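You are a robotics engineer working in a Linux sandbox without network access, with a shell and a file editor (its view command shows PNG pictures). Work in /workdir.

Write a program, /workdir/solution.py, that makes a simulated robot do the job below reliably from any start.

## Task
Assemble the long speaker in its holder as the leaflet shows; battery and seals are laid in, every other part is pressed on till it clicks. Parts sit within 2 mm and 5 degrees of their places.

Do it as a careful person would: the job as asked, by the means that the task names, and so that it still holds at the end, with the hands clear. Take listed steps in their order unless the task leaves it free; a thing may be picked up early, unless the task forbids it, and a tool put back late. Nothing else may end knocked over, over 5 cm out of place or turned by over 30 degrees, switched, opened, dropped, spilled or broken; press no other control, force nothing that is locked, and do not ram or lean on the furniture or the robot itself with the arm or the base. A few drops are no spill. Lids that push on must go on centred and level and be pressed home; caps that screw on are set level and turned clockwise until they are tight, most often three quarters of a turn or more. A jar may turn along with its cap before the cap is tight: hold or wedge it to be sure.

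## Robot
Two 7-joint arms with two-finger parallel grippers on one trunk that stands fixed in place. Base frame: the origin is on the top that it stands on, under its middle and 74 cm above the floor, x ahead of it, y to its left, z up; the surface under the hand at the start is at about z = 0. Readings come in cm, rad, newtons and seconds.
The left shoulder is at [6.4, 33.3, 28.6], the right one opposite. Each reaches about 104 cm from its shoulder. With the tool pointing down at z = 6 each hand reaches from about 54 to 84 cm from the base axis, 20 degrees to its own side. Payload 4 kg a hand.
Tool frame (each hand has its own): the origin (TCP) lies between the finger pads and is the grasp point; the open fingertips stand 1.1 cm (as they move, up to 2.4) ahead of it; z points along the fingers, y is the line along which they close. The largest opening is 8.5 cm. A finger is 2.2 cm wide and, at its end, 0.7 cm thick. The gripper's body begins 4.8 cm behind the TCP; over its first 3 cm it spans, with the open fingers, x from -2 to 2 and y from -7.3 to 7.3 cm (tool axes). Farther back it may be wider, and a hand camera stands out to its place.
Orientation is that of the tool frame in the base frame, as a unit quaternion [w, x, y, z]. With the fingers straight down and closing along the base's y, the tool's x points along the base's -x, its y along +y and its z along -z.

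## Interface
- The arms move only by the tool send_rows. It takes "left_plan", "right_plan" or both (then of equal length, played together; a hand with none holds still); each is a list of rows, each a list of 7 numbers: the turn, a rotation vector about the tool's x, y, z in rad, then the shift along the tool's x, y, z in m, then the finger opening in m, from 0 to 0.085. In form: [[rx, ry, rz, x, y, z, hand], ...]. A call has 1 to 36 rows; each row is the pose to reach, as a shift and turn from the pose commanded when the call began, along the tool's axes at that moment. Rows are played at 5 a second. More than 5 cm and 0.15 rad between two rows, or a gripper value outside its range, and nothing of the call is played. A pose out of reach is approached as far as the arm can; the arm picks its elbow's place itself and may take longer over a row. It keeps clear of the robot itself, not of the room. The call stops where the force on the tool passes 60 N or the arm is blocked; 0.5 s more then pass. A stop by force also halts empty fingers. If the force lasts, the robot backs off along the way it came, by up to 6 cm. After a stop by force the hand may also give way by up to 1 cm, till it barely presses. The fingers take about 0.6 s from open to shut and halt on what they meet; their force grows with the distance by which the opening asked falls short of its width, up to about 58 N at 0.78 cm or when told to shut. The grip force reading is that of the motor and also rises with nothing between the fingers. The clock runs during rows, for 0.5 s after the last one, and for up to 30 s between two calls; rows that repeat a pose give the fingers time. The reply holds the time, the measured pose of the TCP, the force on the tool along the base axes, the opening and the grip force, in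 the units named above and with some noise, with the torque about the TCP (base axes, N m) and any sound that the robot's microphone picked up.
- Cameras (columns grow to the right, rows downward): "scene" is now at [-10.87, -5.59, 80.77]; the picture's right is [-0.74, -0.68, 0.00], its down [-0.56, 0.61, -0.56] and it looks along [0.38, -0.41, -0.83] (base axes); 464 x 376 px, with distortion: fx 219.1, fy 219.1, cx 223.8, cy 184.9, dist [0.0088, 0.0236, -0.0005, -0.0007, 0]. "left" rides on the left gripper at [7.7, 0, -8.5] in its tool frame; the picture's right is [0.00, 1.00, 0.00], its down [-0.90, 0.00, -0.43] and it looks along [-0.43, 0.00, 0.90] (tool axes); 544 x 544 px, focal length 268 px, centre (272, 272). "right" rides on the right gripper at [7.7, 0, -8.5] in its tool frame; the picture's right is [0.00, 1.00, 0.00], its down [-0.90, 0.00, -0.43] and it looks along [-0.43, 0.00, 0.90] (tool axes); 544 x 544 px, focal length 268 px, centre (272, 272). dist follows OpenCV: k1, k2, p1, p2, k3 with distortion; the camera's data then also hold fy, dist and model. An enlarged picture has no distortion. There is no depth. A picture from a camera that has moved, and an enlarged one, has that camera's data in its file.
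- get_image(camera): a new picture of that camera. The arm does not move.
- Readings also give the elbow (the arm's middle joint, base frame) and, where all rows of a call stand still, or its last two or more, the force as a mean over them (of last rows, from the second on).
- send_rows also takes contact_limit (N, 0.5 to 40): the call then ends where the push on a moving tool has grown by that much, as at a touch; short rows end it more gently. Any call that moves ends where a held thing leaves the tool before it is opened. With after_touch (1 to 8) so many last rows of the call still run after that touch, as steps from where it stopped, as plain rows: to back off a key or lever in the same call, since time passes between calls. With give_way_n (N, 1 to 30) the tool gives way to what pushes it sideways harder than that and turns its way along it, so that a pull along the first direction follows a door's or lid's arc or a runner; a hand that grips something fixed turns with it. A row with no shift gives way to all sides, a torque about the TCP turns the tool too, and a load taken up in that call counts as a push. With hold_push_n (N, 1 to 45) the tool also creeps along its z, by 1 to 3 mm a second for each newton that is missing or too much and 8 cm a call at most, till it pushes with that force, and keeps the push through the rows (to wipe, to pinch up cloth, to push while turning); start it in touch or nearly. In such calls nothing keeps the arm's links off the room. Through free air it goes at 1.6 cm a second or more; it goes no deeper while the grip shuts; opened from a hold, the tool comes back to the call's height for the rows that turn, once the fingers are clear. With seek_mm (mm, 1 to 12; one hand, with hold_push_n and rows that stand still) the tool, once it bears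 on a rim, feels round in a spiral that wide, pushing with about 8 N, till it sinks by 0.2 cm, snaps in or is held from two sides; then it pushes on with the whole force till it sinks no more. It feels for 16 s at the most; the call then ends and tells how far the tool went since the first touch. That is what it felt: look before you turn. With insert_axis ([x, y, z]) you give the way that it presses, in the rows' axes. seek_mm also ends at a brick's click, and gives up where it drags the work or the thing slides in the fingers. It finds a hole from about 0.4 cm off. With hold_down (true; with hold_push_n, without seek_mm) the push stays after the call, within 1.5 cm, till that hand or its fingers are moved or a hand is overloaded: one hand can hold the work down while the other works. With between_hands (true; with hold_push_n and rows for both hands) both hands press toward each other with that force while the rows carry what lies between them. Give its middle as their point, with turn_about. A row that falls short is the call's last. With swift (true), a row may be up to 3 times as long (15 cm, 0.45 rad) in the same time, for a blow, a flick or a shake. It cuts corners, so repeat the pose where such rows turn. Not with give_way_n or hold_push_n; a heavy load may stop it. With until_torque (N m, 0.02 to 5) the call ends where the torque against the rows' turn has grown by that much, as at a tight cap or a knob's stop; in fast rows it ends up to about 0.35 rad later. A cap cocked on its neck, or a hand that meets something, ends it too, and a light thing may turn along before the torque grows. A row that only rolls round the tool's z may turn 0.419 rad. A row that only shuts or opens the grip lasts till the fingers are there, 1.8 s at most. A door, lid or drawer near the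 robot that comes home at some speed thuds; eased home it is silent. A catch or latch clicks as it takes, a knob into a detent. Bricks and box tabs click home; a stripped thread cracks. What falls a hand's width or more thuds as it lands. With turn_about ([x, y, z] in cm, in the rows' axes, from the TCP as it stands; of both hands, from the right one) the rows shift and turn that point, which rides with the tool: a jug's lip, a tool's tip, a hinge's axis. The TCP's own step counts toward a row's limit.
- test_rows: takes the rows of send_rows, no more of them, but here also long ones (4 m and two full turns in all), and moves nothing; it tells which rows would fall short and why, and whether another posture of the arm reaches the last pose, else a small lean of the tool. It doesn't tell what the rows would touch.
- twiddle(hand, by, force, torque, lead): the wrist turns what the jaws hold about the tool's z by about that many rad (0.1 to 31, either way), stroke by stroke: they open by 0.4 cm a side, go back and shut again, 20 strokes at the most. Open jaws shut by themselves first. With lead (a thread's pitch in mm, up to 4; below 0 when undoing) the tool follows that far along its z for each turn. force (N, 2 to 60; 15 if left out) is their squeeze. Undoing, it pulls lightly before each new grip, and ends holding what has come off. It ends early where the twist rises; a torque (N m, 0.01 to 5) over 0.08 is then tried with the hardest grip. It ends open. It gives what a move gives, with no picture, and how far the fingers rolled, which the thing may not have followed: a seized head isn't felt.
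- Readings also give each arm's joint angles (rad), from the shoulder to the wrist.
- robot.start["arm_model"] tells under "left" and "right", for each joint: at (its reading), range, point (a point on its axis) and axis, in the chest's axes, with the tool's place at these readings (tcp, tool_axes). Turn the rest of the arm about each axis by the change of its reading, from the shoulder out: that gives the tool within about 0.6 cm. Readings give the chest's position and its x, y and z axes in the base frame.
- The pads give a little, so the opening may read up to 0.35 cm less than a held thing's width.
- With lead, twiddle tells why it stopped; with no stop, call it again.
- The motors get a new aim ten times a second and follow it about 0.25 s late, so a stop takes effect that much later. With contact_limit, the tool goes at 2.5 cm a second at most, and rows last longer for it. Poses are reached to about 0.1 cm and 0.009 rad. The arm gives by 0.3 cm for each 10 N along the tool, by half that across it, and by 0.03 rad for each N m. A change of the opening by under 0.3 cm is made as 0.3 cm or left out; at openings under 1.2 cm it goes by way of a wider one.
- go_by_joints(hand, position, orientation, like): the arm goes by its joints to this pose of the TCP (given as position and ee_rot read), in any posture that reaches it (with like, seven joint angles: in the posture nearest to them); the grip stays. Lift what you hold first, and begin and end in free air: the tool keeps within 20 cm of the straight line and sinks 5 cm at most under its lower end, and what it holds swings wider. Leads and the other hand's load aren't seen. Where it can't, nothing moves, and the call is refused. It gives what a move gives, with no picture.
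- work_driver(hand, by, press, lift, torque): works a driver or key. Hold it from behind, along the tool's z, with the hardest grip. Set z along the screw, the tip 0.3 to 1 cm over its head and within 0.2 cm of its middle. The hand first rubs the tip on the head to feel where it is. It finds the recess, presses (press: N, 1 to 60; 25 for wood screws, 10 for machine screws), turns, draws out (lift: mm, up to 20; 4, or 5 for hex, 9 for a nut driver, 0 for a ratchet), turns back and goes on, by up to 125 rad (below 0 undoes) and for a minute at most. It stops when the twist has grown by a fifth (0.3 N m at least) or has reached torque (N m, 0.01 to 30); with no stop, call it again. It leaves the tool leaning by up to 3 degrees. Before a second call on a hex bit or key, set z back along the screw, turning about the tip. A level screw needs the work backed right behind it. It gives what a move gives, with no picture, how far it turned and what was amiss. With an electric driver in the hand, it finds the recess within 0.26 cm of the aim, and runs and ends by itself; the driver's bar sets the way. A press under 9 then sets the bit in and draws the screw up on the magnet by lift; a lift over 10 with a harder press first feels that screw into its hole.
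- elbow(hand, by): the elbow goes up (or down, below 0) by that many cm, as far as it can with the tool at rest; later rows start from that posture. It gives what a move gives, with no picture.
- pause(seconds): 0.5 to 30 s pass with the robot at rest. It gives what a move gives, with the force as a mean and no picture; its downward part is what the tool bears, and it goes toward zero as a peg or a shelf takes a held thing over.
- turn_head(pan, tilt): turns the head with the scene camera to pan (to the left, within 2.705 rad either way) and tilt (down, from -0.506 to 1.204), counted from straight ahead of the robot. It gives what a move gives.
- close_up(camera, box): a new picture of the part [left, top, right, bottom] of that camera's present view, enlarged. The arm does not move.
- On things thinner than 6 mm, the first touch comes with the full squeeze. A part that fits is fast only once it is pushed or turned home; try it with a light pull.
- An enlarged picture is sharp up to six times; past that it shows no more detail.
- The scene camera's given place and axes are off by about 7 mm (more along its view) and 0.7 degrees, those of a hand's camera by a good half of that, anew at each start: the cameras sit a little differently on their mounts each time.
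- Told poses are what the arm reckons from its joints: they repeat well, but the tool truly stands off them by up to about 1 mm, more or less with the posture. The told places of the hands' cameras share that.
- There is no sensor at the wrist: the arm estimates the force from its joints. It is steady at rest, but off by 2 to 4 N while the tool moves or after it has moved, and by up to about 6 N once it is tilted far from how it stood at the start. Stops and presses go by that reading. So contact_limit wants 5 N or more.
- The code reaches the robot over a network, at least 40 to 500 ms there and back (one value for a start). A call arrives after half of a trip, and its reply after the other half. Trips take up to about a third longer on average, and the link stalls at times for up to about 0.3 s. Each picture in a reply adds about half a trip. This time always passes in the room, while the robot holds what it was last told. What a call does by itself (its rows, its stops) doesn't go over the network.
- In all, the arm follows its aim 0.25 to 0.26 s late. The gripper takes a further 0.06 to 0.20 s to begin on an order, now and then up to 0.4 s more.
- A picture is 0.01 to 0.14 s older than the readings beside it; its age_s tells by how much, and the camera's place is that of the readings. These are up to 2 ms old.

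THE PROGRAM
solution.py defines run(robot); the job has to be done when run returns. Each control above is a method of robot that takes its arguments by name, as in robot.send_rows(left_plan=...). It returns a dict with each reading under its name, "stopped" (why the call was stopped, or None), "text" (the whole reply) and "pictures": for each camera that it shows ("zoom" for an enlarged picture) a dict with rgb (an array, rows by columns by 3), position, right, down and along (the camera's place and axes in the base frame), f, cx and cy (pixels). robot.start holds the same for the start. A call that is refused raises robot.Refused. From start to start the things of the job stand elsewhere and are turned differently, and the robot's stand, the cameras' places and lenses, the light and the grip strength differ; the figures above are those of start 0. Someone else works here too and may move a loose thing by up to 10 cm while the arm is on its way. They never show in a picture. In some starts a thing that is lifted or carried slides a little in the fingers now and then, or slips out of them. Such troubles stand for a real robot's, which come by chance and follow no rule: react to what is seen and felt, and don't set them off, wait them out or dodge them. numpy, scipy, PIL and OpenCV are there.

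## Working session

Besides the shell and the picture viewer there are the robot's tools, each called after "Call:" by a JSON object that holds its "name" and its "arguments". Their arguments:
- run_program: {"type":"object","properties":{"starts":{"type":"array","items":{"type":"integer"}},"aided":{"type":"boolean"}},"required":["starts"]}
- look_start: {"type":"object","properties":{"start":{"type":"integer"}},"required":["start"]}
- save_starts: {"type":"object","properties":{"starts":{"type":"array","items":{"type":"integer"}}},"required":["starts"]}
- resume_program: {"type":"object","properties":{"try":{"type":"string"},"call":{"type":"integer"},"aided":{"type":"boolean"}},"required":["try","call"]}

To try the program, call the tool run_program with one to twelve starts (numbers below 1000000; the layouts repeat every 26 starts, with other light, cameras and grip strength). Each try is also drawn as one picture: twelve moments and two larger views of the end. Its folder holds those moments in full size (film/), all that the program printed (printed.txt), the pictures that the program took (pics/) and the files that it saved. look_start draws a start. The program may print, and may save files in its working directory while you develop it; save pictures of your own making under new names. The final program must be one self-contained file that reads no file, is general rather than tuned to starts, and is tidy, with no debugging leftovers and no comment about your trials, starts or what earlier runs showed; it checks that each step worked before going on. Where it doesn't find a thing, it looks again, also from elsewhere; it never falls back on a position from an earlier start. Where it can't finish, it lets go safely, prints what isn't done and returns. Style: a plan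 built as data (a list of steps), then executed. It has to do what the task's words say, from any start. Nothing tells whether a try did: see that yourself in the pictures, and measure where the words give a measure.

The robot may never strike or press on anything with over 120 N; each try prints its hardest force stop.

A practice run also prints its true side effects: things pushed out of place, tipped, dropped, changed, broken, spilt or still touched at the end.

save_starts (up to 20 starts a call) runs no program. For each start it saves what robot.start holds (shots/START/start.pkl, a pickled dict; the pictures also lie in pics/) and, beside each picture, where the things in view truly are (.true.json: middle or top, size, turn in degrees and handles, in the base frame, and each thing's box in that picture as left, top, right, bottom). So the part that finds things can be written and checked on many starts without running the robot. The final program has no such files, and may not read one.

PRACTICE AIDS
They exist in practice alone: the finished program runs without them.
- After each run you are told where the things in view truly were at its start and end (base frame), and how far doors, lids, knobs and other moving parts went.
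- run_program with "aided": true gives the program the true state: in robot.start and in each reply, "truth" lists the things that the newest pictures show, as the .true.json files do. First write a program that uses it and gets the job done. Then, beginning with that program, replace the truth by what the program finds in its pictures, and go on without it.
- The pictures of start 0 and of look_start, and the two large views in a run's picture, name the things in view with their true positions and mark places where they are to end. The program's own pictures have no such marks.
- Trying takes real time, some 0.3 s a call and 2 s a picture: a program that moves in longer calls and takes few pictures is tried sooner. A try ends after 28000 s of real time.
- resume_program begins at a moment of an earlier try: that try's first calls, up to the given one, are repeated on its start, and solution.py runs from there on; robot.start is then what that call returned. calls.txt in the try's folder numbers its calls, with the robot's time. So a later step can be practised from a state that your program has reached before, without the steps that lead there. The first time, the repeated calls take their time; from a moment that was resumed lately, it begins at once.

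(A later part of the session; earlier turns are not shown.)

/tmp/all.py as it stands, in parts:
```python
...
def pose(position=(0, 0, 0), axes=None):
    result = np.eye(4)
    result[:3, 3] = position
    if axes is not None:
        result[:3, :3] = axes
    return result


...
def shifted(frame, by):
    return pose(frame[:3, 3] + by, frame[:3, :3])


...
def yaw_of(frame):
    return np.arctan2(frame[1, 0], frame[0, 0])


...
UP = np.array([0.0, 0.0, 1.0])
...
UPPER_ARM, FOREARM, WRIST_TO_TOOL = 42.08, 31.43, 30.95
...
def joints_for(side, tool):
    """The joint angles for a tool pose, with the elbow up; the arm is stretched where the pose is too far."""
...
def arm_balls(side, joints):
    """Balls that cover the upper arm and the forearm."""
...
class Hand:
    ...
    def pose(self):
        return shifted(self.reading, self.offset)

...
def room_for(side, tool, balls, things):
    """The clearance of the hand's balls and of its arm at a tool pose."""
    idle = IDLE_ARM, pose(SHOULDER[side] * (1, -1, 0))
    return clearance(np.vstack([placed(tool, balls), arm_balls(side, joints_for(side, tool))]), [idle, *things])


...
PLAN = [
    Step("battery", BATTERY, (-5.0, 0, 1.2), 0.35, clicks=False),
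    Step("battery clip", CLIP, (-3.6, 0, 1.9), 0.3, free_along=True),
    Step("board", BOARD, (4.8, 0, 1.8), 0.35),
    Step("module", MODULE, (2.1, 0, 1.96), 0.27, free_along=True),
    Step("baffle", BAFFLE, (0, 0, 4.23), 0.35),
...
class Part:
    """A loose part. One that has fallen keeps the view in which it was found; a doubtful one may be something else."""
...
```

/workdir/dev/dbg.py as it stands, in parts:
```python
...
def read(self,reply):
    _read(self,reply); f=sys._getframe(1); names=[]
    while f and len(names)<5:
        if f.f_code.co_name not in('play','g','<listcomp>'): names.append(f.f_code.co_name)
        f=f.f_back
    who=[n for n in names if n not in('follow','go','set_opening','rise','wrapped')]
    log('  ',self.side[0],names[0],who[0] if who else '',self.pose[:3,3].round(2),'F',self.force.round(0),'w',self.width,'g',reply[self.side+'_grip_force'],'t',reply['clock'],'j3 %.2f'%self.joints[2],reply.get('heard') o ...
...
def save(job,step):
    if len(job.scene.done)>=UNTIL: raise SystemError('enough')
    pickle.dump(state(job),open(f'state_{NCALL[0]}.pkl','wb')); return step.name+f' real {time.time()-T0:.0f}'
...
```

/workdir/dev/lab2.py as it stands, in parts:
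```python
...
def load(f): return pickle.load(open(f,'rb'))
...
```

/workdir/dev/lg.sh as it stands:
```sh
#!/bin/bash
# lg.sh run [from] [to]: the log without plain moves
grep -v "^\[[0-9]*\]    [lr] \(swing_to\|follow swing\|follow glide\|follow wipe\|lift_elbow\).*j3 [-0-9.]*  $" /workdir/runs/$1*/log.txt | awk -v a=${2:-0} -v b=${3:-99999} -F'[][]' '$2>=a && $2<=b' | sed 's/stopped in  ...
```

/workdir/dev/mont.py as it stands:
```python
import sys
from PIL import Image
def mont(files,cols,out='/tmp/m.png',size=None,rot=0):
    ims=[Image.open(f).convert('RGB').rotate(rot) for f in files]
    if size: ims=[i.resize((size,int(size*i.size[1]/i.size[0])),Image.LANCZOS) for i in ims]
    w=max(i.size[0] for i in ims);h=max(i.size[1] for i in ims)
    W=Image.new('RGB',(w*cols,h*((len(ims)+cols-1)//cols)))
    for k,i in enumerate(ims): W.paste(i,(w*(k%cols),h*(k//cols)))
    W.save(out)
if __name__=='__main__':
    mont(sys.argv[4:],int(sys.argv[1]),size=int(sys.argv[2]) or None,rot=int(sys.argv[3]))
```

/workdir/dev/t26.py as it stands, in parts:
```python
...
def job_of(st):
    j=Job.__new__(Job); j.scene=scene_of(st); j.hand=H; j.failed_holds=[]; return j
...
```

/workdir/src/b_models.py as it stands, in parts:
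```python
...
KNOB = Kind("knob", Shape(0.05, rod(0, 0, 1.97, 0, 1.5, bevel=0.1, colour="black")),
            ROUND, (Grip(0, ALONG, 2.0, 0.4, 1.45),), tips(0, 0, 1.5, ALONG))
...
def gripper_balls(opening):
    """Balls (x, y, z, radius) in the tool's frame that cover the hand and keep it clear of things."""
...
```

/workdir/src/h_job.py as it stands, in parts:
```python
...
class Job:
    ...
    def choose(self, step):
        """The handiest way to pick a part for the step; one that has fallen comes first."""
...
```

```bash
cd /workdir && grep -n "TEST" runs/046_start39/log.txt; dev/lg.sh 046_start39 $(grep "TEST knob" runs/046_start39/log.txt | tr -d '[]' | cut -d' ' -f1) $(grep "TEST battery 2" runs/046_start39/log.txt | tr -d '[]' | cut -d' ' -f1) | W=200 cut -c1-200
```

```text
76:[43] TEST first driver 2 0.6
128:[81] TEST battery clip 2 0.8
280:[206] TEST module 2 0.8
353:[262] TEST knob 2 0.7
420:[303] TEST battery 2.5 0.8
[262] r follow lay_down [ 37.53 -33.83 7.12] F [-0. -2. -0.] w 2.44 g 0.0 t 657.0 j3 -0.24 
[262] TEST knob 2 0.7
[262] choose took 4.7
[262] INSPECT knob [ 16.3 -57. 0.8] tilt 0 right lean 5 w 2.0 low 0.40 gcost 0.0 cost 0.5 close [ 0.5 -0.87 0. ]
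[267] LOCATE 071_inspect_knob match 0.69 [-0.026 -0.123 -0.008 -0.001 0.001 -0. ] at [ 16.21 -57.07 -0.01] -60
[268] r follow take [ 16.11 -57.15 4.44] F [-0. -1. -1.] w 2.72 g 0.0 t 682.1 j3 0.08 
[269] r follow take [ 16.14 -57.12 2.93] F [-0. -2. 1.] w 2.72 g 0.0 t 683.9 j3 0.07 
[270] r set_opening take [ 16.14 -57.13 2.94] F [-0. -2. 1.] w 1.96 g 21.5 t 685.1 j3 0.07 
[271] FIT sight_held match 0.49 [-0.023 0.03 -0.017 0.001 0.001 -0.001]
[271] FIND 072_sight_held_knob match 0.70 [-0.019 -0.23 -0.296 -0.049 -0.001 0.003] at [ 16. -57.17 -0.3 ] -60
[272] r follow fetch [ 16.08 -57.16 4.48] F [-0. -2. -2.] w 1.96 g 21.1 t 686.9 j3 0.06 
[273] r follow torture [ 16.03 -57.17 6.54] F [ 2. -1. 0.] w 1.96 g 20.9 t 688.2 j3 0.04 
[274] r follow torture [ 16.17 -57.68 7.02] F [ 0. -1. -1.] w 1.96 g 21.3 t 691.2 j3 0.33 the arm was blocked (upper arm on something outside)
[274] DROP [ 17.9 -56.7 4.8]
[275] r set_opening torture [ 16.17 -57.69 7.02] F [ 1. -1. -1.] w 4.48 g 0.0 t 692.6 j3 0.33 
[276] r set_opening torture [ 16.17 -57.69 7.02] F [ 1. -2. -1.] w 1.57 g 0.1 t 694.1 j3 0.33 
[276] TROUBLE it is not between the fingers
[276] RECOVER 
[277] r set_opening free_hand [ 16.17 -57.69 7.01] F [ 0. -1. -1.] w 1.88 g 0.0 t 695.2 j3 0.33 
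[278] r follow free_hand [ 16.11 -57.71 11.56] F [ 0. -0. 1.] w 1.88 g 0.0 t 697.7 j3 0.35 
[285] ROUND 073_round right [ 19. -67. 38.]
[285] FIND 074_align_shell match 0.75 [ 0.071 -0.32 -0.005 -0. -0. 0. ] at [ 28.79 -50.08 -0. ] -90
[285] seen knob 0.73@18.8,-54.7,-0.0 0.52@18.7,-66.6,0.0 0.28@10.4,-37.5,-0.0 0.22@43.2,-47.6,-0.0
[286] seen knob 0.61@18.8,-54.8,-0.0
[286] RECOG 075_recognise_knob match 0.62 at [ 18.8 -54.76 -0.01] 0
[286] IDENT 076_identify_knob match 0.75 at [ 18.79 -54.77 0.81] up [-0.05 -0.03 -1. ] tilt 176 5s
[286] choose took 2.1
[286] INSPECT knob [ 18.8 -54.8 0.8] tilt 176 right lean -20 w 2.0 low 0.05 gcost 0.7 cost 27.1 close [ 0.58 -0.81 -0. ] -> spot [ 16.6 -54. 1. ] tilt 88
[290] seen knob 0.67@19.1,-54.7,-0.0 0.30@20.0,-54.0,-0.0
[290] RECOG 077_recognise_knob match 0.67 at [ 19.08 -54.66 -0.07] 0
[290] IDENT 078_identify_knob match 0.65 at [ 19.12 -54.63 0.74] up [-0. -0. -1.] tilt 180 9s
[291] r follow take [ 19.97 -53.93 4.68] F [ 1. 0. -1.] w 2.72 g 0.2 t 756.9 j3 -0.20 
[292] r follow take [ 20.01 -53.99 2.58] F [ 1. -1. 0.] w 2.72 g 0.1 t 758.9 j3 -0.28 
[293] r set_opening take [ 20.06 -54.03 2.61] F [1. 0. 0.] w 1.99 g 26.0 t 760.2 j3 -0.28 
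[294] r follow fetch [ 20.06 -54.02 4.04] F [ 1. -1. -0.] w 1.99 g 26.5 t 761.5 j3 -0.23 
[294] LAY_DOWN [ 16.6 -54. 1. ] tilt 88
[299] r swing_to swing_to [ 11.18 -58.09 12.76] F [-0. -1. -1.] w 1.99 g 25.7 t 777.7 j3 -0.08 stopped (right hand): the arm was blocked
[299] TROUBLE the right hand did not arrive: stopped (right hand): the arm was blocked; the commanded pose is now the measured one
[299] RECOVER 
[300] r follow free_hand [ 11.17 -58.13 15.7 ] F [ 1. -0. -0.] w 1.99 g 26.0 t 779.9 j3 -0.11 the arm was blocked
[300] TROUBLE there is no place to lay it down
[300] TROUBLE there is no place to lay it down
[300] RECOVER 
[301] r follow free_hand [ 11.27 -57.97 20.16] F [ 0. -1. 0.] w 1.99 g 26.5 t 783.8 j3 -0.13 
[301] TROUBLE there is no place to lay it down
[301] TROUBLE there is no place to lay it down
[301] RECOVER 
[302] r follow free_hand [ 11.35 -57.95 24.14] F [-0. -1. 0.] w 1.99 g 26.7 t 788.0 j3 -0.15 the arm was blocked (forearm on something outside)
[302] TROUBLE there is no place to lay it down
[302] TROUBLE there is no place to lay it down
[302] RECOVER 
[303] r follow free_hand [ 11.42 -57.93 27.45] F [ 1. -1. 0.] w 1.99 g 26.3 t 791.8 j3 -0.16 the arm was blocked
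[303] TROUBLE there is no place to lay it down
[303] TROUBLE there is no place to lay it down
[303] TEST battery 2.5 0.8
[303] choose took 1.5
[303] INSPECT battery [ 27.6 -30.4 0.8] tilt 0 right lean 10 w 2.2 low 0.80 gcost 0.0 cost 7.6 close [-0.98 0.19 0. ]
```

```bash
cd /workdir && grep "^\[29[4-9]\]\|^\[27[3-4]\]" runs/046_start39/log.txt | cut -c1-200; ls runs/046_start39/film; sed -n '294,303p' runs/046_start39/calls.txt | cut -c1-250; grep -c "" runs/046_start39/printed.txt
```

```text
[273]    r follow torture [ 16.03 -57.17   6.54] F [ 2. -1.  0.] w 1.96 g 20.9 t 688.2 j3 0.04  
[274]    r follow torture [ 16.17 -57.68   7.02] F [ 0. -1. -1.] w 1.96 g 21.3 t 691.2 j3 0.33  stopped in row 7 (right hand): the arm was blocked (upper arm on something outside)
[274] DROP [ 17.9 -56.7   4.8]
[294]    r follow fetch [ 20.06 -54.02   4.04] F [ 1. -1. -0.] w 1.99 g 26.5 t 761.5 j3 -0.23  
[294] LAY_DOWN [ 16.6 -54.    1. ] tilt 88
[295]    r follow swing [ 20.05 -54.03   8.58] F [ 0. -0. -0.] w 1.99 g 26.3 t 764.0 j3 -0.13  
[296]    r swing_to swing_to [ 16.4  -46.93  15.59] F [ 1. -2. -1.] w 1.99 g 26.4 t 767.1 j3 -0.09  
[297]    r swing_to swing_to [ 14.83 -51.16  16.27] F [ 1. -0. -1.] w 1.99 g 25.7 t 771.3 j3 -0.07  
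[298]    r swing_to swing_to [  7.21 -62.1   19.48] F [ 1. -1.  1.] w 1.99 g 26.3 t 775.5 j3 -0.10  
[299]    r swing_to swing_to [ 11.18 -58.09  12.76] F [-0. -1. -1.] w 1.99 g 25.7 t 777.7 j3 -0.08  stopped (right hand): the arm was blocked
[299] TROUBLE the right hand did not arrive: stopped (right hand): the arm was blocked; the commanded pose is now the measured one
[299] RECOVER 
00_0s.png
01_27s.png
02_66s.png
03_101s.png
04_162s.png
05_219s.png
06_305s.png
07_390s.png
08_539s.png
09_678s.png
10_889s.png
11_983s.png
294 761.5 s send_rows
295 764.0 s send_rows
296 767.1 s go_by_joints
297 771.3 s go_by_joints
298 775.5 s go_by_joints
299 777.7 s go_by_joints
300 779.9 s send_rows
301 783.8 s send_rows
302 788.0 s send_rows
303 791.8 s send_rows
6
```

View /workdir/runs/046_start39/film.png

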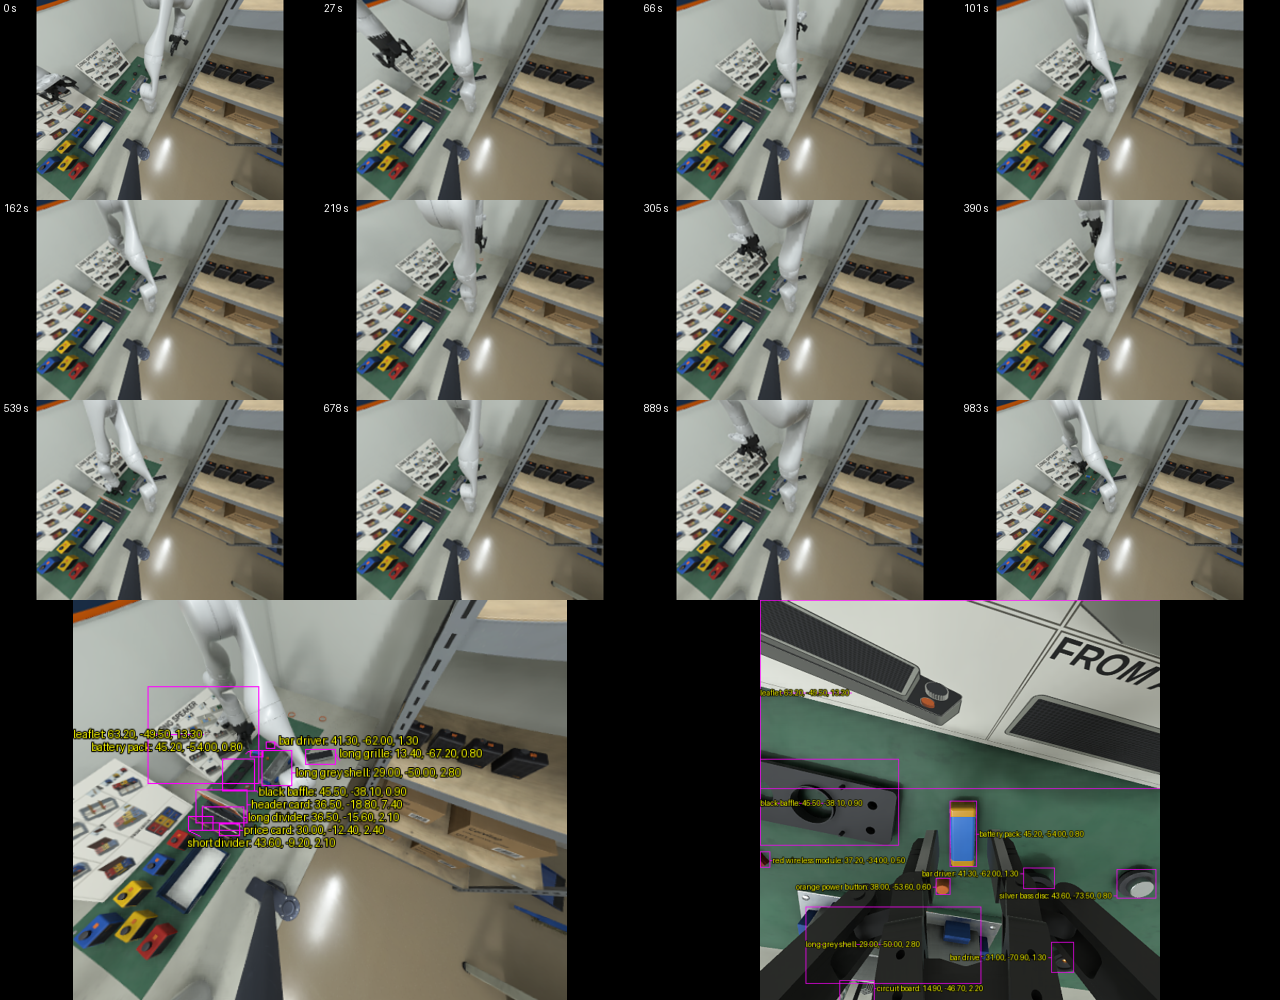

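```bash
cd /workdir && cat dev/t26.py | head -40; cat runs/046_start39/printed.txt | head -20; ls runs/046_start39/pics | head -3;  ls runs/046_start39 | grep -v "jpg\|pkl"
```

```text
# planning for fallen parts
exec(open('/workdir/dev/lab2.py').read())
class H: side='right'
def job_of(st):
    j=Job.__new__(Job); j.scene=scene_of(st); j.hand=H; j.failed_holds=[]; return j
def lying(kind,x,y,z,rv,yaw):
    f=flat_pose(0,0,0,np.radians(yaw))@nudge(np.r_[0,0,0,np.radians(rv)]); return shifted(f,np.array([x,y,z])-np.r_[carry(f,kind.shape.middle)[:2],carry(f,kind.shape.skin)[:,2].min()])
def plan(j,kind,frame,tag=''):
    j.scene.loose=[p for p in j.scene.loose if p.kind is not kind]; p=Part(kind,frame,1); j.scene.loose.append(p); t=time.time()
    step=next(s for s in PLAN if s.kind is kind)
    try:
        w=j.choose(step); g=w.hold.grip
        print(tag,kind.name,'tilt %d'%np.degrees(tilt_of(frame)),'%.1fs cost %.1f'%(time.time()-t,w.cost),w.hold.side,'lean %d w %.1f depth %.2f gcost %.1f y %.1f'%(np.degrees(w.hold.lean),g.width,g.high-g.low,g.cost,g.y),'->',None if w.spot is None else (w.spot[:3,3].round(1),round(np.degrees(lean_of(kind,w.spot))),'drop %.2f'%carry(w.spot,kind.shape.skin)[:,2].min()))
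    except Trouble as e: print(tag,kind.name,e,'%.1fs'%(time.time()-t))
    j.scene.loose.remove(p)
if __name__=='__main__':
    j=job_of(load('/workdir/runs/044_start38/034_identify_clip1.pkl')['state'])
    plan(j,CLIP,lying(CLIP,28.9,-37.2,2.8,(0,90,0),-138),'on battery')
    plan(j,CLIP,lying(CLIP,29,-34.2,1.8,(0,0,0),90),'straddling')
    plan(j,CLIP,lying(CLIP,29.7,-39.6,1.2,(0,90,0),-72),'floor')
    for kind,rv in ((CLIP,(0,90,0)),(CLIP,(0,180,0)),(CLIP,(90,0,0)),(MODULE,(90,0,0)),(MODULE,(180,0,0)),(MODULE,(0,90,0)),(BATTERY,(90,0,0)),(BATTERY,(0,20,0)),(DRIVER,(0,59.5,0)),(DRIVER,(0,180,0)),(DISC,(0,180,0)),(DISC,(0,90,0)),(BUTTON,(0,90,0)),(KNOB,(0,90,0)),(KNOB,(0,180,0)),(SEAL,(0,12,0)),(BOARD,(0,15,0)),(BOARD,(70,0,0)),(BAFFLE,(12,0,0)),(GRILLE,(0,5,0))):
        plan(j,kind,lying(kind,38,-24,0,rv,40))
first driver OK 1 38 ['it is not between the fingers']
battery clip OK 1 125 ['it is not between the fingers']
module OK 1 56 ['it is not between the fingers']
knob FAILED ['it is not between the fingers', 'the right hand did not arrive:', 'there is no place to lay it do', 'there is no place to lay it do', 'there is no place to lay it do', 'there is no place to lay it do']
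battery OK 2 69 ['it is not between the fingers', 'it is not between the fingers']
real 1034 calls 372
000_left.json
000_left.png
000_right.json
calls.txt
film
film.png
log.txt
pics
printed.txt
solution.py
```

```bash
cd /workdir && cat > /tmp/q3.py <<'EOF'
__name__='x'
exec(open('/workdir/dev/t26.py').read())
d=load('runs/046_start39/076_identify_knob.pkl'); j=job_of(d['state']); s=j.scene
p=Part(KNOB,d['frame'],1); s.loose.append(p)
w=j.choose(PLAN[11]); print(w.spot[:3,3],np.degrees(w.hold.lean))
goal=w.spot@w.hold.tool; start=w.frame@w.hold.tool
print(s.bench[:3,3],np.degrees(yaw_of(s.bench)))
for t in (start,goal,shifted(goal,7*UP)):
    q=joints_for('right',t); print(t[:3,3],t[:3,2],q, 'wrist',t[:3,3]-WRIST_TO_TOOL*t[:3,2],'elbow',arm_balls('right',q)[3,:3], room_for('right',t,gripper_balls(2.0),s.furniture))
for x,y,z in ((11.18,-58.09,12.76),(11.17,-58.13,15.7),(11.35,-57.95,24.14)):
    t=pose((x,y,z),goal[:3,:3]); q=joints_for('right',t); print(q,'wrist',t[:3,3]-WRIST_TO_TOOL*t[:3,2],'elbow',arm_balls('right',q)[3,:3], room_for('right',t,gripper_balls(2.0),s.furniture))
print(json.load(open('runs/046_start39/pics/000_scene.json')))
EOF
python /tmp/q3.py
```

```text
[ 16.564 -53.99    0.984] -20.0
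[ 29.292 -50.057   0.   ] -89.80002148199549
[ 19.584 -54.201   2.712] [-0.278 -0.2   -0.94 ] [-0.595  0.609  0.     2.446 -1.015  0.387 -0.218] wrist [ 28.18  -48.023  31.796] elbow [ 25.916 -46.49   63.107] 3.0
[ 15.459 -53.799   2.045] [ 0.916 -0.15  -0.372] [-2.434  1.272  0.     2.38   1.123  0.906  2.648] wrist [-12.897 -49.16   13.548] elbow [-24.561 -59.136  40.976] 3.0
[ 15.459 -53.799   9.045] [ 0.916 -0.15  -0.372] [-2.434  1.042  0.     2.473  1.034  0.971  2.797] wrist [-12.897 -49.16   20.548] elbow [-21.611 -56.613  49.812] 3.0
[-2.419  0.871  0.     2.311  0.898  1.164  3.107] wrist [-17.176 -53.451  24.263] elbow [-18.146 -54.308  55.666] 3.0
[-2.418  0.776  0.     2.319  0.872  1.22  -3.103] wrist [-17.186 -53.491  27.203] elbow [-16.096 -52.528  58.599] 3.0
[-2.418  0.507  0.     2.302  0.816  1.41  -2.883] wrist [-17.006 -53.311  35.643] elbow [ -9.329 -46.533  65.358] 3.0
{'position': [-12.99, -6.07, 79.94], 'right': [-0.8957, -0.4446, 0.0], 'down': [-0.3939, 0.7935, -0.4638], 'along': [0.2062, -0.4155, -0.8859], 'f': 171.0, 'cx': 223.8, 'cy': 184.9, 'fy': 171.0, 'dist': [0.0088, 0.0236, -0.0005, -0.0007, 0], 'model': 'radial', 'age_s': 0.042}
```

```bash
cd /workdir && cat > /tmp/q4.py <<'EOF'
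exec(open('/workdir/dev/lab2.py').read())
import json
fs=[]
for n in (13,0,6,21):
    J=json.load(open(f'shots/{n}/pics/000_scene.json')); T=json.load(open(glob.glob(f'shots/{n}/pics/000_scene*true.json')[0]))
    im=np.array(Image.open(f'shots/{n}/pics/000_scene.png').convert('RGB')); J['rgb']=im
    things=T if isinstance(T,list) else T.get('things',T)
    hc=[t for t in things if t['name']=='header card']; 
    c=np.array(hc[0].get('centre',hc[0].get('middle')))[:2]-(7.5,31.2); print(n,c)
    R=np.c_[J['right'],J['down'],J['along']]; K=np.array([[J['f'],0,J['cx']],[0,J.get('fy',J['f']),J['cy']],[0,0,1]])
    im=cv2.resize(im,None,fx=2,fy=2,interpolation=cv2.INTER_CUBIC)
    def line(a,b,col):
        P=(np.linspace(a,b,30)+(*c,0)-J['position'])@R; P=P[P[:,2]>5]
        if len(P)<2: return
        u=cv2.projectPoints(P,np.zeros(3),np.zeros(3),K,np.array(J['dist']))[0][:,0]*2
        cv2.polylines(im,[u.astype(np.int32)],False,col,1,cv2.LINE_AA)
    line((-37,-18,-74),(-37,-18,100),(255,0,255))
    for z in (0,30,60): line((-37,-18,z),(-100,-18,z),(255,0,255)); line((-37,-18,z),(-37,-60,z),(255,0,255))
    line((-36,-61.5,0),(-36,60,0),(0,255,0)); line((-36,-61.5,0),(44.5,-61.5,0),(0,255,0)); line((44.5,-61.5,0),(44.5,-61.5,80),(0,255,0))
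    Image.fromarray(im).save(f'/tmp/s{n}.png'); fs.append(f'/tmp/s{n}.png')
os.system('python dev/mont.py 2 900 0 '+' '.join(fs))
EOF
python /tmp/q4.py
```

```text
13 [ 29. -50.]
0 [ 29. -40.]
6 [ 19. -10.]
21 [19. 10.]
```

View /tmp/m.png

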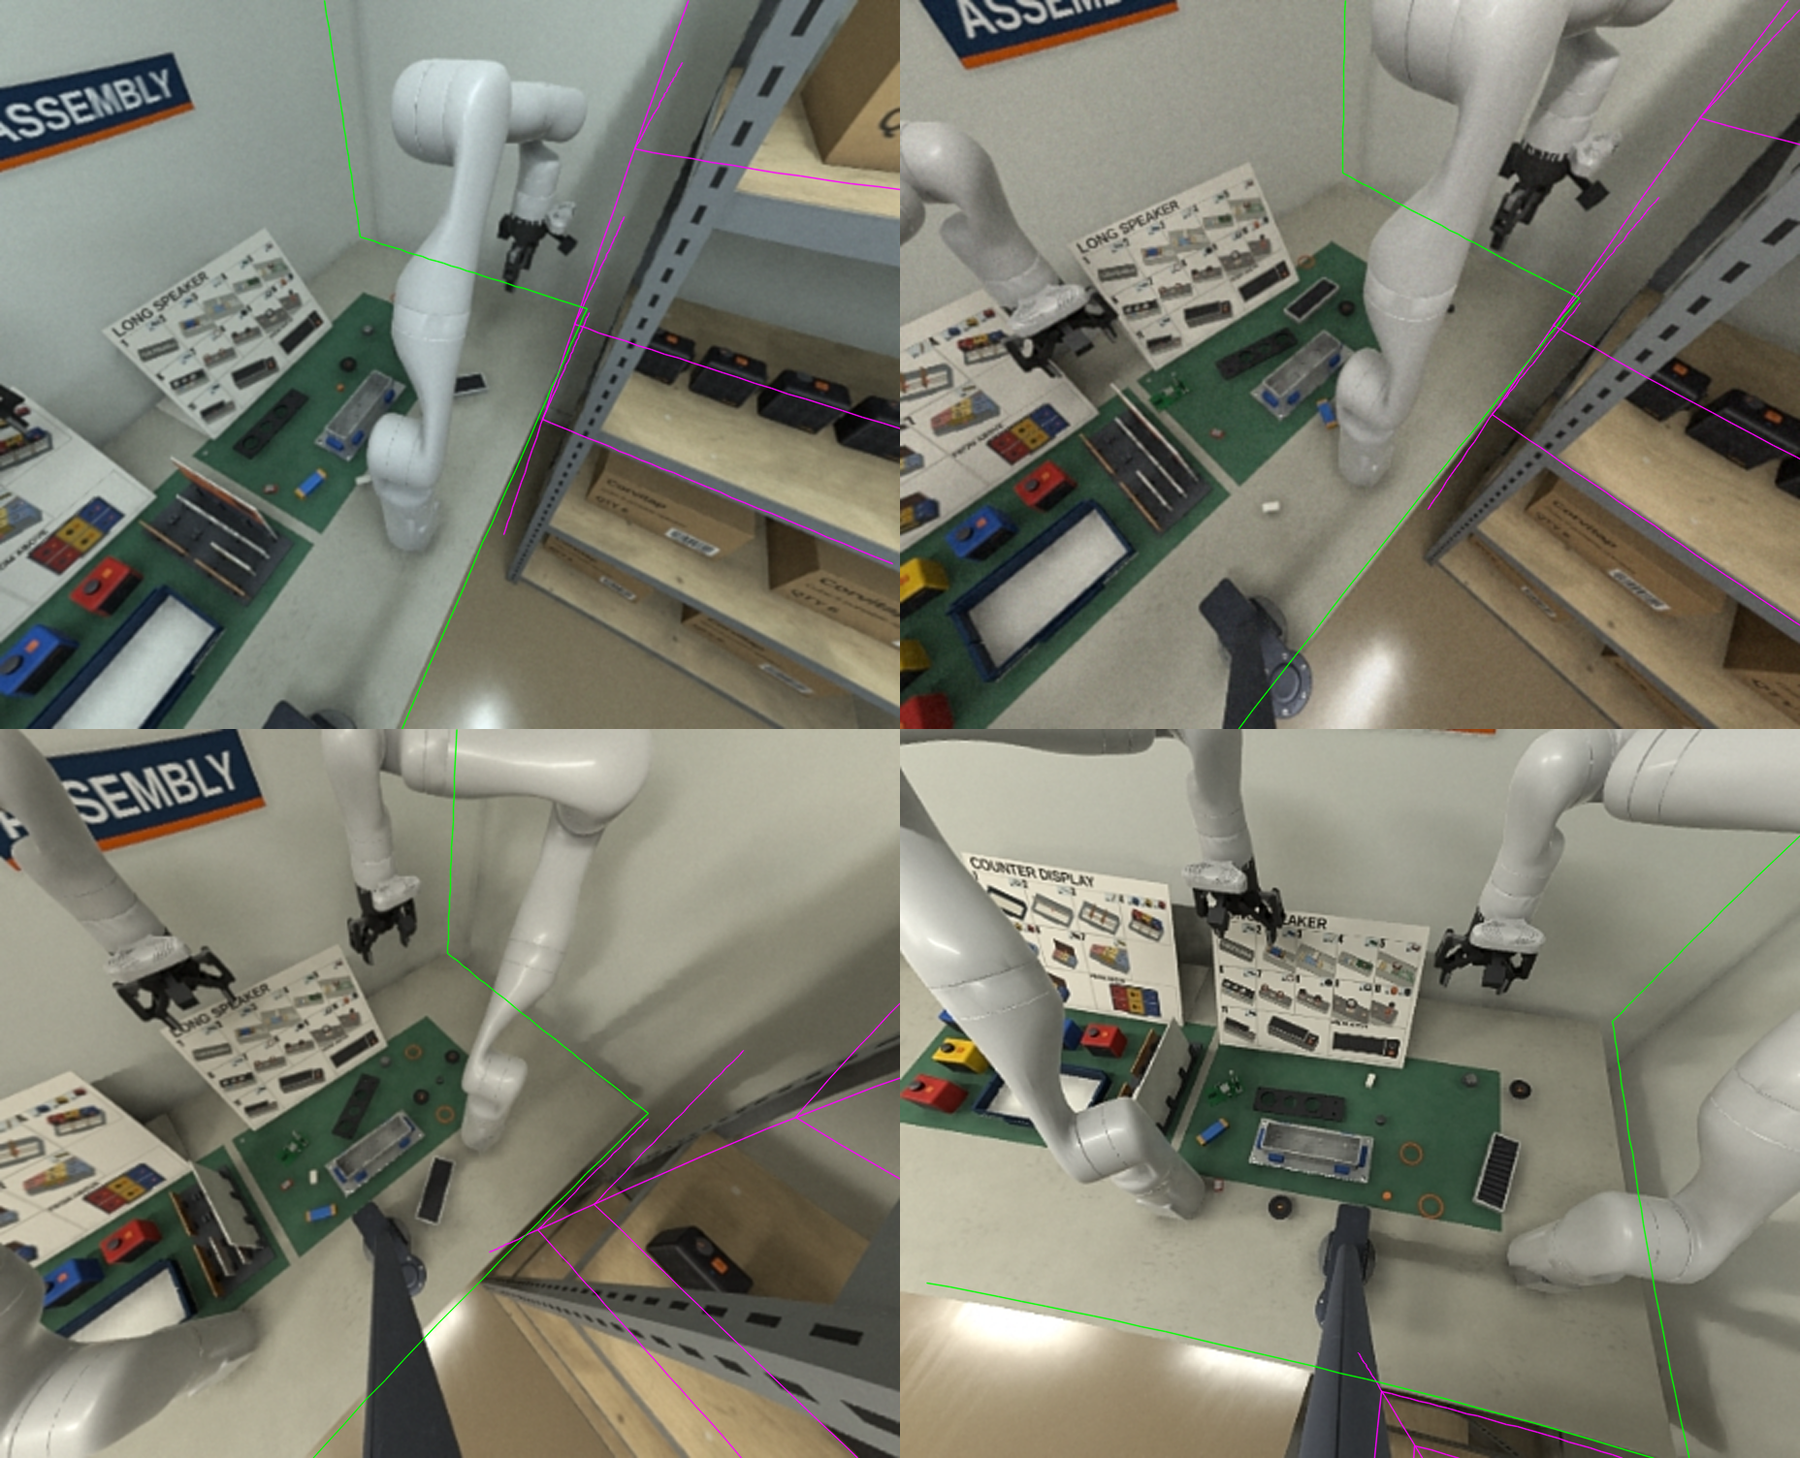

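```bash
cd /workdir && cat > /tmp/q5.py <<'EOF'
exec(open('/workdir/dev/lab2.py').read())
import json
def cam(n):
    J=json.load(open(f'shots/{n}/pics/000_scene.json')); T=json.load(open(glob.glob(f'shots/{n}/pics/000_scene*true.json')[0]))
    things=T if isinstance(T,list) else T.get('things',T)
    hc=[t for t in things if t['name']=='header card']
    if not hc: return None
    c=np.array(hc[0].get('centre',hc[0].get('middle')))[:2]-(7.5,31.2)
    return np.c_[J['right'],J['down'],J['along']],np.array([[J['f'],0,J['cx']],[0,J.get('fy',J['f']),J['cy']],[0,0,1]]),np.array(J['dist']),np.array(J['position'])-(*c,0),c
def rayof(n,u):
    R,K,D,p,c=cam(n); x=cv2.undistortPoints(np.array([[u]],float)/1.94,K,D)[0,0]; return p,R@np.r_[x,1]
for n,u in ((13,(513,580)),(0,(528,558)),(6,(480,554))):
    p,r=rayof(n,u); print(n,p,p+r*(-74-p[2])/r[2])
# left and right borders of the near upright high up
for name,pts in (('left',((13,(757,0)),(0,(880,170)),(6,(880,575)),(21,(412,660)))),('right',((13,(830,0)),(0,(890,270)),(6,(760,700))))):
    A=[];b=[]
    for n,u in pts:
        p,r=rayof(n,u); nn=np.array([-r[1],r[0]]); nn/=np.linalg.norm(nn); A.append(nn); b.append(nn@p[:2])
    x=np.linalg.lstsq(np.array(A),np.array(b),rcond=None)[0]; print(name,x,np.array(A)@x-b)
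for n in range(26):
    C=cam(n); print(n,None if C is None else C[4],end='; ')
EOF
python /tmp/q5.py
```

```text
13 [-41.    42.56  81.89] [-45.181  -5.819 -74.   ]
0 [-39.87  34.41  80.77] [-46.13   -5.028 -74.   ]
6 [-29.55   5.52  80.1 ] [-42.312  -7.49  -74.   ]
left [-42.5    -7.554] [-0.052  1.205 -1.371  0.788]
right [-47.491  -4.937] [-0.881  0.956 -0.117]
0 [ 29. -40.]; 1 [ 29. -40.]; 2 [ 29. -40.]; 3 [ 29. -40.]; 4 [ 29. -40.]; 5 None; 6 [ 19. -10.]; 7 [ 29. -50.]; 8 None; 9 [ 29. -50.]; 10 [ 29. -40.]; 11 [ 29. -40.]; 12 [ 29. -40.]; 13 [ 29. -50.]; 14 [ 29. -40.]; 15 [ 29. -40.]; 16 [19. 10.]; 17 [ 29. -40.]; 18 [ 29. -40.]; 19 [ 19. -20.]; 20 [ 29. -45.]; 21 [19. 10.]; 22 [ 24. -35.]; 23 [ 24. -40.]; 24 None; 25 [ 29. -40.]; 
```

```bash
cd /workdir && cat > dev/raw.py <<'EOF'
# raw.py cols size files.pkl... : kept pictures without overlay -> /tmp/m.png
import sys,pickle,cv2,os,numpy as np,glob
from PIL import Image
fs=[]
for k,f in enumerate(sys.argv[3:]):
    f=glob.glob('/workdir/runs/'+f+'*.pkl')[0] if not f.endswith('.pkl') else f
    rgb=cv2.imdecode(pickle.load(open(f,'rb'))['png'],1); Image.fromarray((255*(rgb/255.)**.6).astype(np.uint8)).save(f'/tmp/r{k}.png'); fs.append(f'/tmp/r{k}.png')
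os.system(f'python /workdir/dev/mont.py {sys.argv[1]} {sys.argv[2]} 0 '+' '.join(fs))
EOF
grep "knob\|button" runs/046_start40/log.txt | grep "IDENT\|LOCATE\|INSPECT\|TEST" | cut -c1-170; python dev/raw.py 3 450 046_start39/071 046_start39/076 046_start39/078 $(ls runs/046_start40/*{identify,inspect}_button.pkl | head -6)
```

```text
[89] TEST button 2 0.7
[89] INSPECT button [ 34.5 -80.6   0.6] tilt 0 right lean 0 w 1.4 low 0.25 gcost 0.0 cost 0.0 close [-0.26  0.97  0.  ]
[93] LOCATE 037_inspect_button match 0.68 [ 0.122 -0.127 -0.052 -0.001  0.    -0.   ] at [ 34.57 -80.4   -0.05] 105
[112] IDENT 042_identify_button match 0.44 at [ 28.15 -73.82   2.8 ] up [0.96 0.26 0.  ] tilt 90 7s
[113] IDENT 044_identify_button match 0.00 at [ 34.24 -76.93   0.73] up [0.89 0.46 0.07] tilt 86 5s
[114] IDENT 046_identify_button match 0.00 at [ 20.63 -76.95   0.74] up [0.99 0.08 0.07] tilt 86 5s
[115] IDENT 048_identify_button match 0.00 at [ 46.46 -76.66   0.89] up [0.09 0.78 0.63] tilt 51 6s
[116] IDENT 050_identify_button match 0.00 at [ 36.61 -68.16   2.35] up [ 0.83 -0.17  0.52] tilt 58 5s
[116] INSPECT button [ 28.1 -73.8   2.8] tilt 90 right lean -10 w 1.4 low 2.15 gcost 0.8 cost 17.5 close [-0.95  0.3  -0.  ] -> spot [ 28.9 -64.1   1.2] tilt 168
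[120] IDENT 052_identify_button match 0.53 at [ 28.9  -73.42   0.7 ] up [0.99 0.11 0.  ] tilt 90 10s
[120] INSPECT button [ 28.9 -73.4   0.7] tilt 90 right lean 0 w 1.8 low 0.05 gcost 2.3 cost 34.0 close [-0.44  0.9   0.  ] -> spot [ 28.7 -63.8   1.2] tilt 131
[124] IDENT 054_identify_button match 0.69 at [ 28.9  -73.46   0.73] up [ 0.92 -0.39  0.07] tilt 86 10s
[136] IDENT 058_identify_button match 0.67 at [ 28.85 -73.37   0.7 ] up [ 0.96 -0.26  0.  ] tilt 90 5s
[136] INSPECT button [ 28.9 -73.4   0.7] tilt 90 right lean 0 w 1.8 low 0.05 gcost 2.3 cost 34.0 close [-0.42  0.91  0.  ] -> spot [ 25.  -64.5   0.5] tilt 49
[140] IDENT 060_identify_button match 0.69 at [ 28.84 -73.48   0.7 ] up [ 0.96 -0.26  0.  ] tilt 90 10s
[152] IDENT 066_identify_button match 0.69 at [ 27.98 -72.99   2.1 ] up [0.96 0.28 0.  ] tilt 90 5s
[152] INSPECT button [ 28.  -73.    2.1] tilt 90 right lean 0 w 1.4 low 1.45 gcost 0.8 cost 18.7 close [-0.94  0.33 -0.  ] -> spot [ 29.  -64.    1.3] tilt 158
[156] IDENT 068_identify_button match 0.65 at [ 28.36 -73.03   0.7 ] up [1.   0.02 0.  ] tilt 90 9s
[156] INSPECT button [ 28.4 -73.    0.7] tilt 90 right lean -10 w 1.6 low 0.35 gcost 5.8 cost 22.8 close [ 1.   -0.08  0.  ] -> spot [ 28.6 -64.1   0.2] tilt 19
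[160] IDENT 070_identify_button match 0.74 at [ 28.35 -73.15   0.7 ] up [1.   0.09 0.  ] tilt 90 9s
[182] IDENT 075_identify_button match 0.77 at [ 28.49 -64.53   0.68] up [-0.12  0.17  0.98] tilt 12 5s
[182] INSPECT button [ 28.5 -64.5   0.7] tilt 12 right lean 0 w 1.4 low 0.34 gcost 0.1 cost 5.2 close [ 0.62 -0.78 -0.  ] -> spot [ 28.8 -64.2   0. ] tilt 3
[186] IDENT 077_identify_button match 0.62 at [ 28.63 -64.31   0.56] up [-0. -0.  1.] tilt 0 9s
[186] INSPECT button [ 28.6 -64.3   0.6] tilt 0 right lean 10 w 1.4 low 0.25 gcost 0.0 cost 1.5 close [-0.75  0.66  0.  ]
[190] IDENT 079_identify_button match 0.65 at [ 28.7  -64.22   0.56] up [-0. -0.  1.] tilt 0 9s
```

View /tmp/m.png

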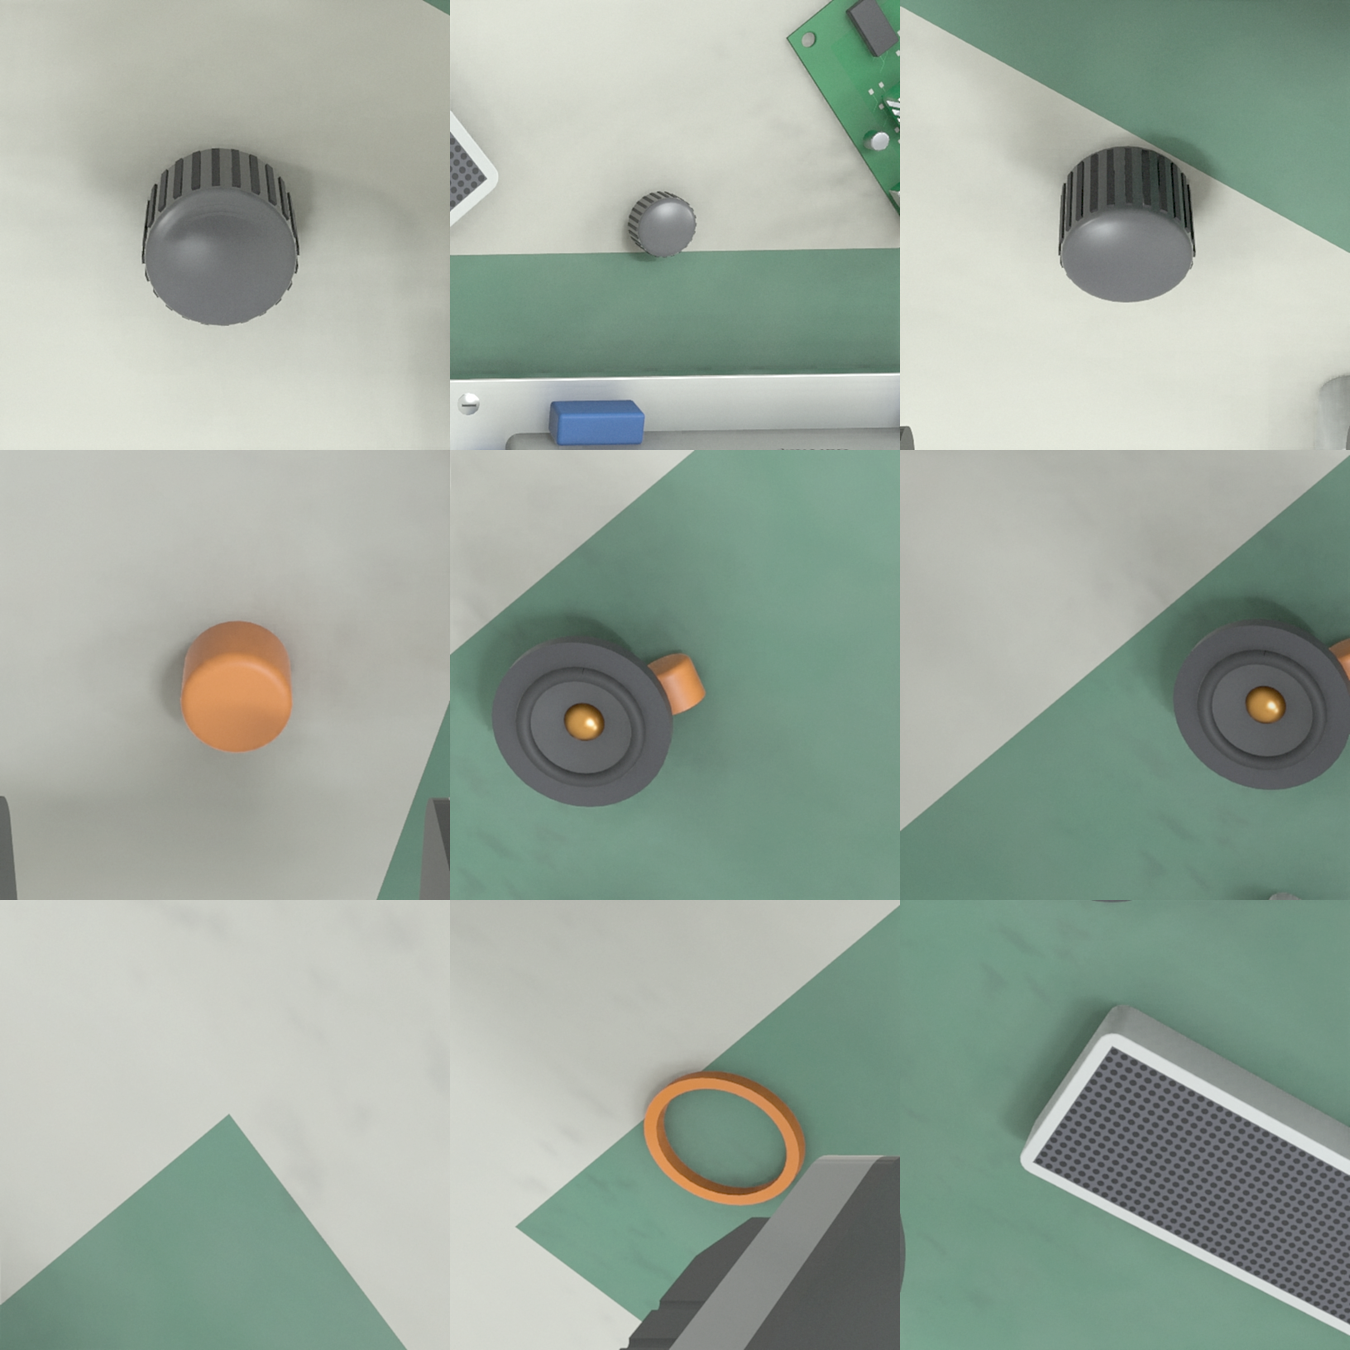

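```bash
cd /workdir && python dev/raw.py 4 400 046_start40/052 046_start40/054 046_start40/058 046_start40/060 046_start40/066 046_start40/068 046_start40/070 046_start40/075 046_start40/077 046_start40/079; W=150 dev/lg.sh 046_start40 116 182 | grep -v "seen\|RECOG"
```

```text
[116] IDENT 050_identify_button match 0.00 at [ 36.61 -68.16 2.35] up [ 0.83 -0.17 0.52] tilt 58 5s
[116] choose took 3.1
[116] INSPECT button [ 28.1 -73.8 2.8] tilt 90 right lean -10 w 1.4 low 2.15 gcost 0.8 cost 17.5 close [-0.95 0.3 -0. ] -> spot [ 28.9 -64.1 1.2] tilt
[120] IDENT 052_identify_button match 0.53 at [ 28.9 -73.42 0.7 ] up [0.99 0.11 0. ] tilt 90 10s
[120] choose took 4.5
[120] INSPECT button [ 28.9 -73.4 0.7] tilt 90 right lean 0 w 1.8 low 0.05 gcost 2.3 cost 34.0 close [-0.44 0.9 0. ] -> spot [ 28.7 -63.8 1.2] tilt 13
[124] IDENT 054_identify_button match 0.69 at [ 28.9 -73.46 0.73] up [ 0.92 -0.39 0.07] tilt 86 10s
[125] r follow take [ 28.42 -73.75 4.93] F [1. 1. 8.] w 2.56 g 0.3 t 414.4 j3 -0.10 
[126] r follow take [ 28.61 -74.2 4.78] F [-1. 1. 3.] w 2.6 g 0.0 t 416.3 j3 -0.10 TOUCH
[126] TROUBLE the fingers meet something
[126] RECOVER 
[127] r set_opening free_hand [ 28.57 -74.16 4.79] F [-2. 1. 3.] w 2.92 g 0.1 t 417.7 j3 -0.10 
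[128] r follow free_hand [ 28.56 -74.16 9.27] F [ 0. 2. -1.] w 2.88 g 0.0 t 420.7 j3 -0.12 
[135] ROUND 055_round right [ 19. -68. 38.]
[135] FIND 056_align_shell match 0.65 [-0.098 0.046 0.005 0. 0. -0. ] at [ 28.94 -39.98 0. ] -90
[136] IDENT 058_identify_button match 0.67 at [ 28.85 -73.37 0.7 ] up [ 0.96 -0.26 0. ] tilt 90 5s
[136] choose took 4.6
[136] INSPECT button [ 28.9 -73.4 0.7] tilt 90 right lean 0 w 1.8 low 0.05 gcost 2.3 cost 34.0 close [-0.42 0.91 0. ] -> spot [ 25. -64.5 0.5] tilt 49
[140] IDENT 060_identify_button match 0.69 at [ 28.84 -73.48 0.7 ] up [ 0.96 -0.26 0. ] tilt 90 10s
[141] r follow take [ 28.31 -74.13 4.87] F [ 0. 0. 10.] w 2.6 g 1.1 t 473.6 j3 -0.05 
[142] r follow take [ 28.09 -74.32 4.41] F [2. 2. 4.] w 1.68 g 0.4 t 475.6 j3 -0.05 TOUCH
[142] TROUBLE the fingers meet something
[142] RECOVER 
[143] r set_opening free_hand [ 28.1 -74.23 4.18] F [ 2. 2. -0.] w 2.52 g 0.1 t 477.0 j3 -0.05 
[144] r follow free_hand [ 28.13 -74.16 8.63] F [ 1. 0. -0.] w 2.52 g 0.1 t 479.8 j3 -0.07 
[151] ROUND 061_round right [ 19. -67. 38.]
[151] FIND 062_align_shell match 0.65 [ 0.012 0.009 0.004 0. 0. -0. ] at [ 28.95 -39.99 0. ] -90
[151] LOCATE 063_take_stock_board match 0.46 [-0.116 0.238 -0.001 -0. -0. -0.011] at [ 17.75 -34.39 -0. ] -61
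[151] LOCATE 064_take_stock_driver match 0.42 [-0.621 -0.555 -0.003 0. -0. 0. ] at [ 30.23 -74.81 -0. ] 0
[152] IDENT 066_identify_button match 0.69 at [ 27.98 -72.99 2.1 ] up [0.96 0.28 0. ] tilt 90 5s
[152] choose took 3.1
[152] INSPECT button [ 28. -73. 2.1] tilt 90 right lean 0 w 1.4 low 1.45 gcost 0.8 cost 18.7 close [-0.94 0.33 -0. ] -> spot [ 29. -64. 1.3] tilt 158
[156] IDENT 068_identify_button match 0.65 at [ 28.36 -73.03 0.7 ] up [1. 0.02 0. ] tilt 90 9s
[156] choose took 3.3
[156] INSPECT button [ 28.4 -73. 0.7] tilt 90 right lean -10 w 1.6 low 0.35 gcost 5.8 cost 22.8 close [ 1. -0.08 0. ] -> spot [ 28.6 -64.1 0.2] tilt 1
[160] IDENT 070_identify_button match 0.74 at [ 28.35 -73.15 0.7 ] up [1. 0.09 0. ] tilt 90 9s
[161] r follow take [ 28.41 -72.25 4.5 ] F [1. 1. 0.] w 2.31 g 0.1 t 558.4 j3 -0.01 
[162] r follow take [ 28.44 -72.26 2.96] F [2. 1. 0.] w 2.31 g 0.0 t 560.4 j3 -0.03 
[163] r set_opening take [ 28.43 -72.27 2.99] F [2. 1. 0.] w 1.32 g 15.5 t 562.5 j3 -0.03 
[164] r set_opening take [ 28.43 -72.27 2.99] F [2. 1. 0.] w 1.32 g 23.9 t 563.9 j3 -0.03 
[165] r follow fetch [ 28.42 -72.26 4.5 ] F [-1. 0. -2.] w 1.32 g 24.0 t 565.5 j3 -0.02 
[165] LAY_DOWN [ 28.6 -64.1 0.2] tilt 19
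[171] r follow lay_down [ 27.25 -65.49 2.91] F [4. 3. 2.] w 1.32 g 23.8 t 578.4 j3 0.04 
[172] r follow lay_down [ 27.21 -65.5 2.12] F [4. 2. 2.] w 1.32 g 23.3 t 581.4 j3 0.04 TOUCH
[173] r set_opening lay_down [ 27.21 -65.5 2.12] F [4. 2. 2.] w 2.31 g 0.1 t 583.2 j3 0.04 
[174] r follow lay_down [ 27.31 -65.48 6.76] F [3. 1. 1.] w 2.31 g 0.1 t 585.2 j3 0.05 
[181] ROUND 071_round right [ 29. -62. 38.]
[181] FIND 072_align_shell match 0.72 [ 0.262 -0.131 -0.007 0. -0. -0. ] at [ 28.82 -40.25 -0.01] -90
[181] LOCATE 073_take_stock_driver match 0.48 [ 0.814 -0.291 0.001 -0. 0. 0. ] at [ 31.04 -75.1 0. ] 0
[182] IDENT 075_identify_button match 0.77 at [ 28.49 -64.53 0.68] up [-0.12 0.17 0.98] tilt 12 5s
[182] choose took 3.8
[182] INSPECT button [ 28.5 -64.5 0.7] tilt 12 right lean 0 w 1.4 low 0.34 gcost 0.1 cost 5.2 close [ 0.62 -0.78 -0. ] -> spot [ 28.8 -64.2 0. ] tilt 
```

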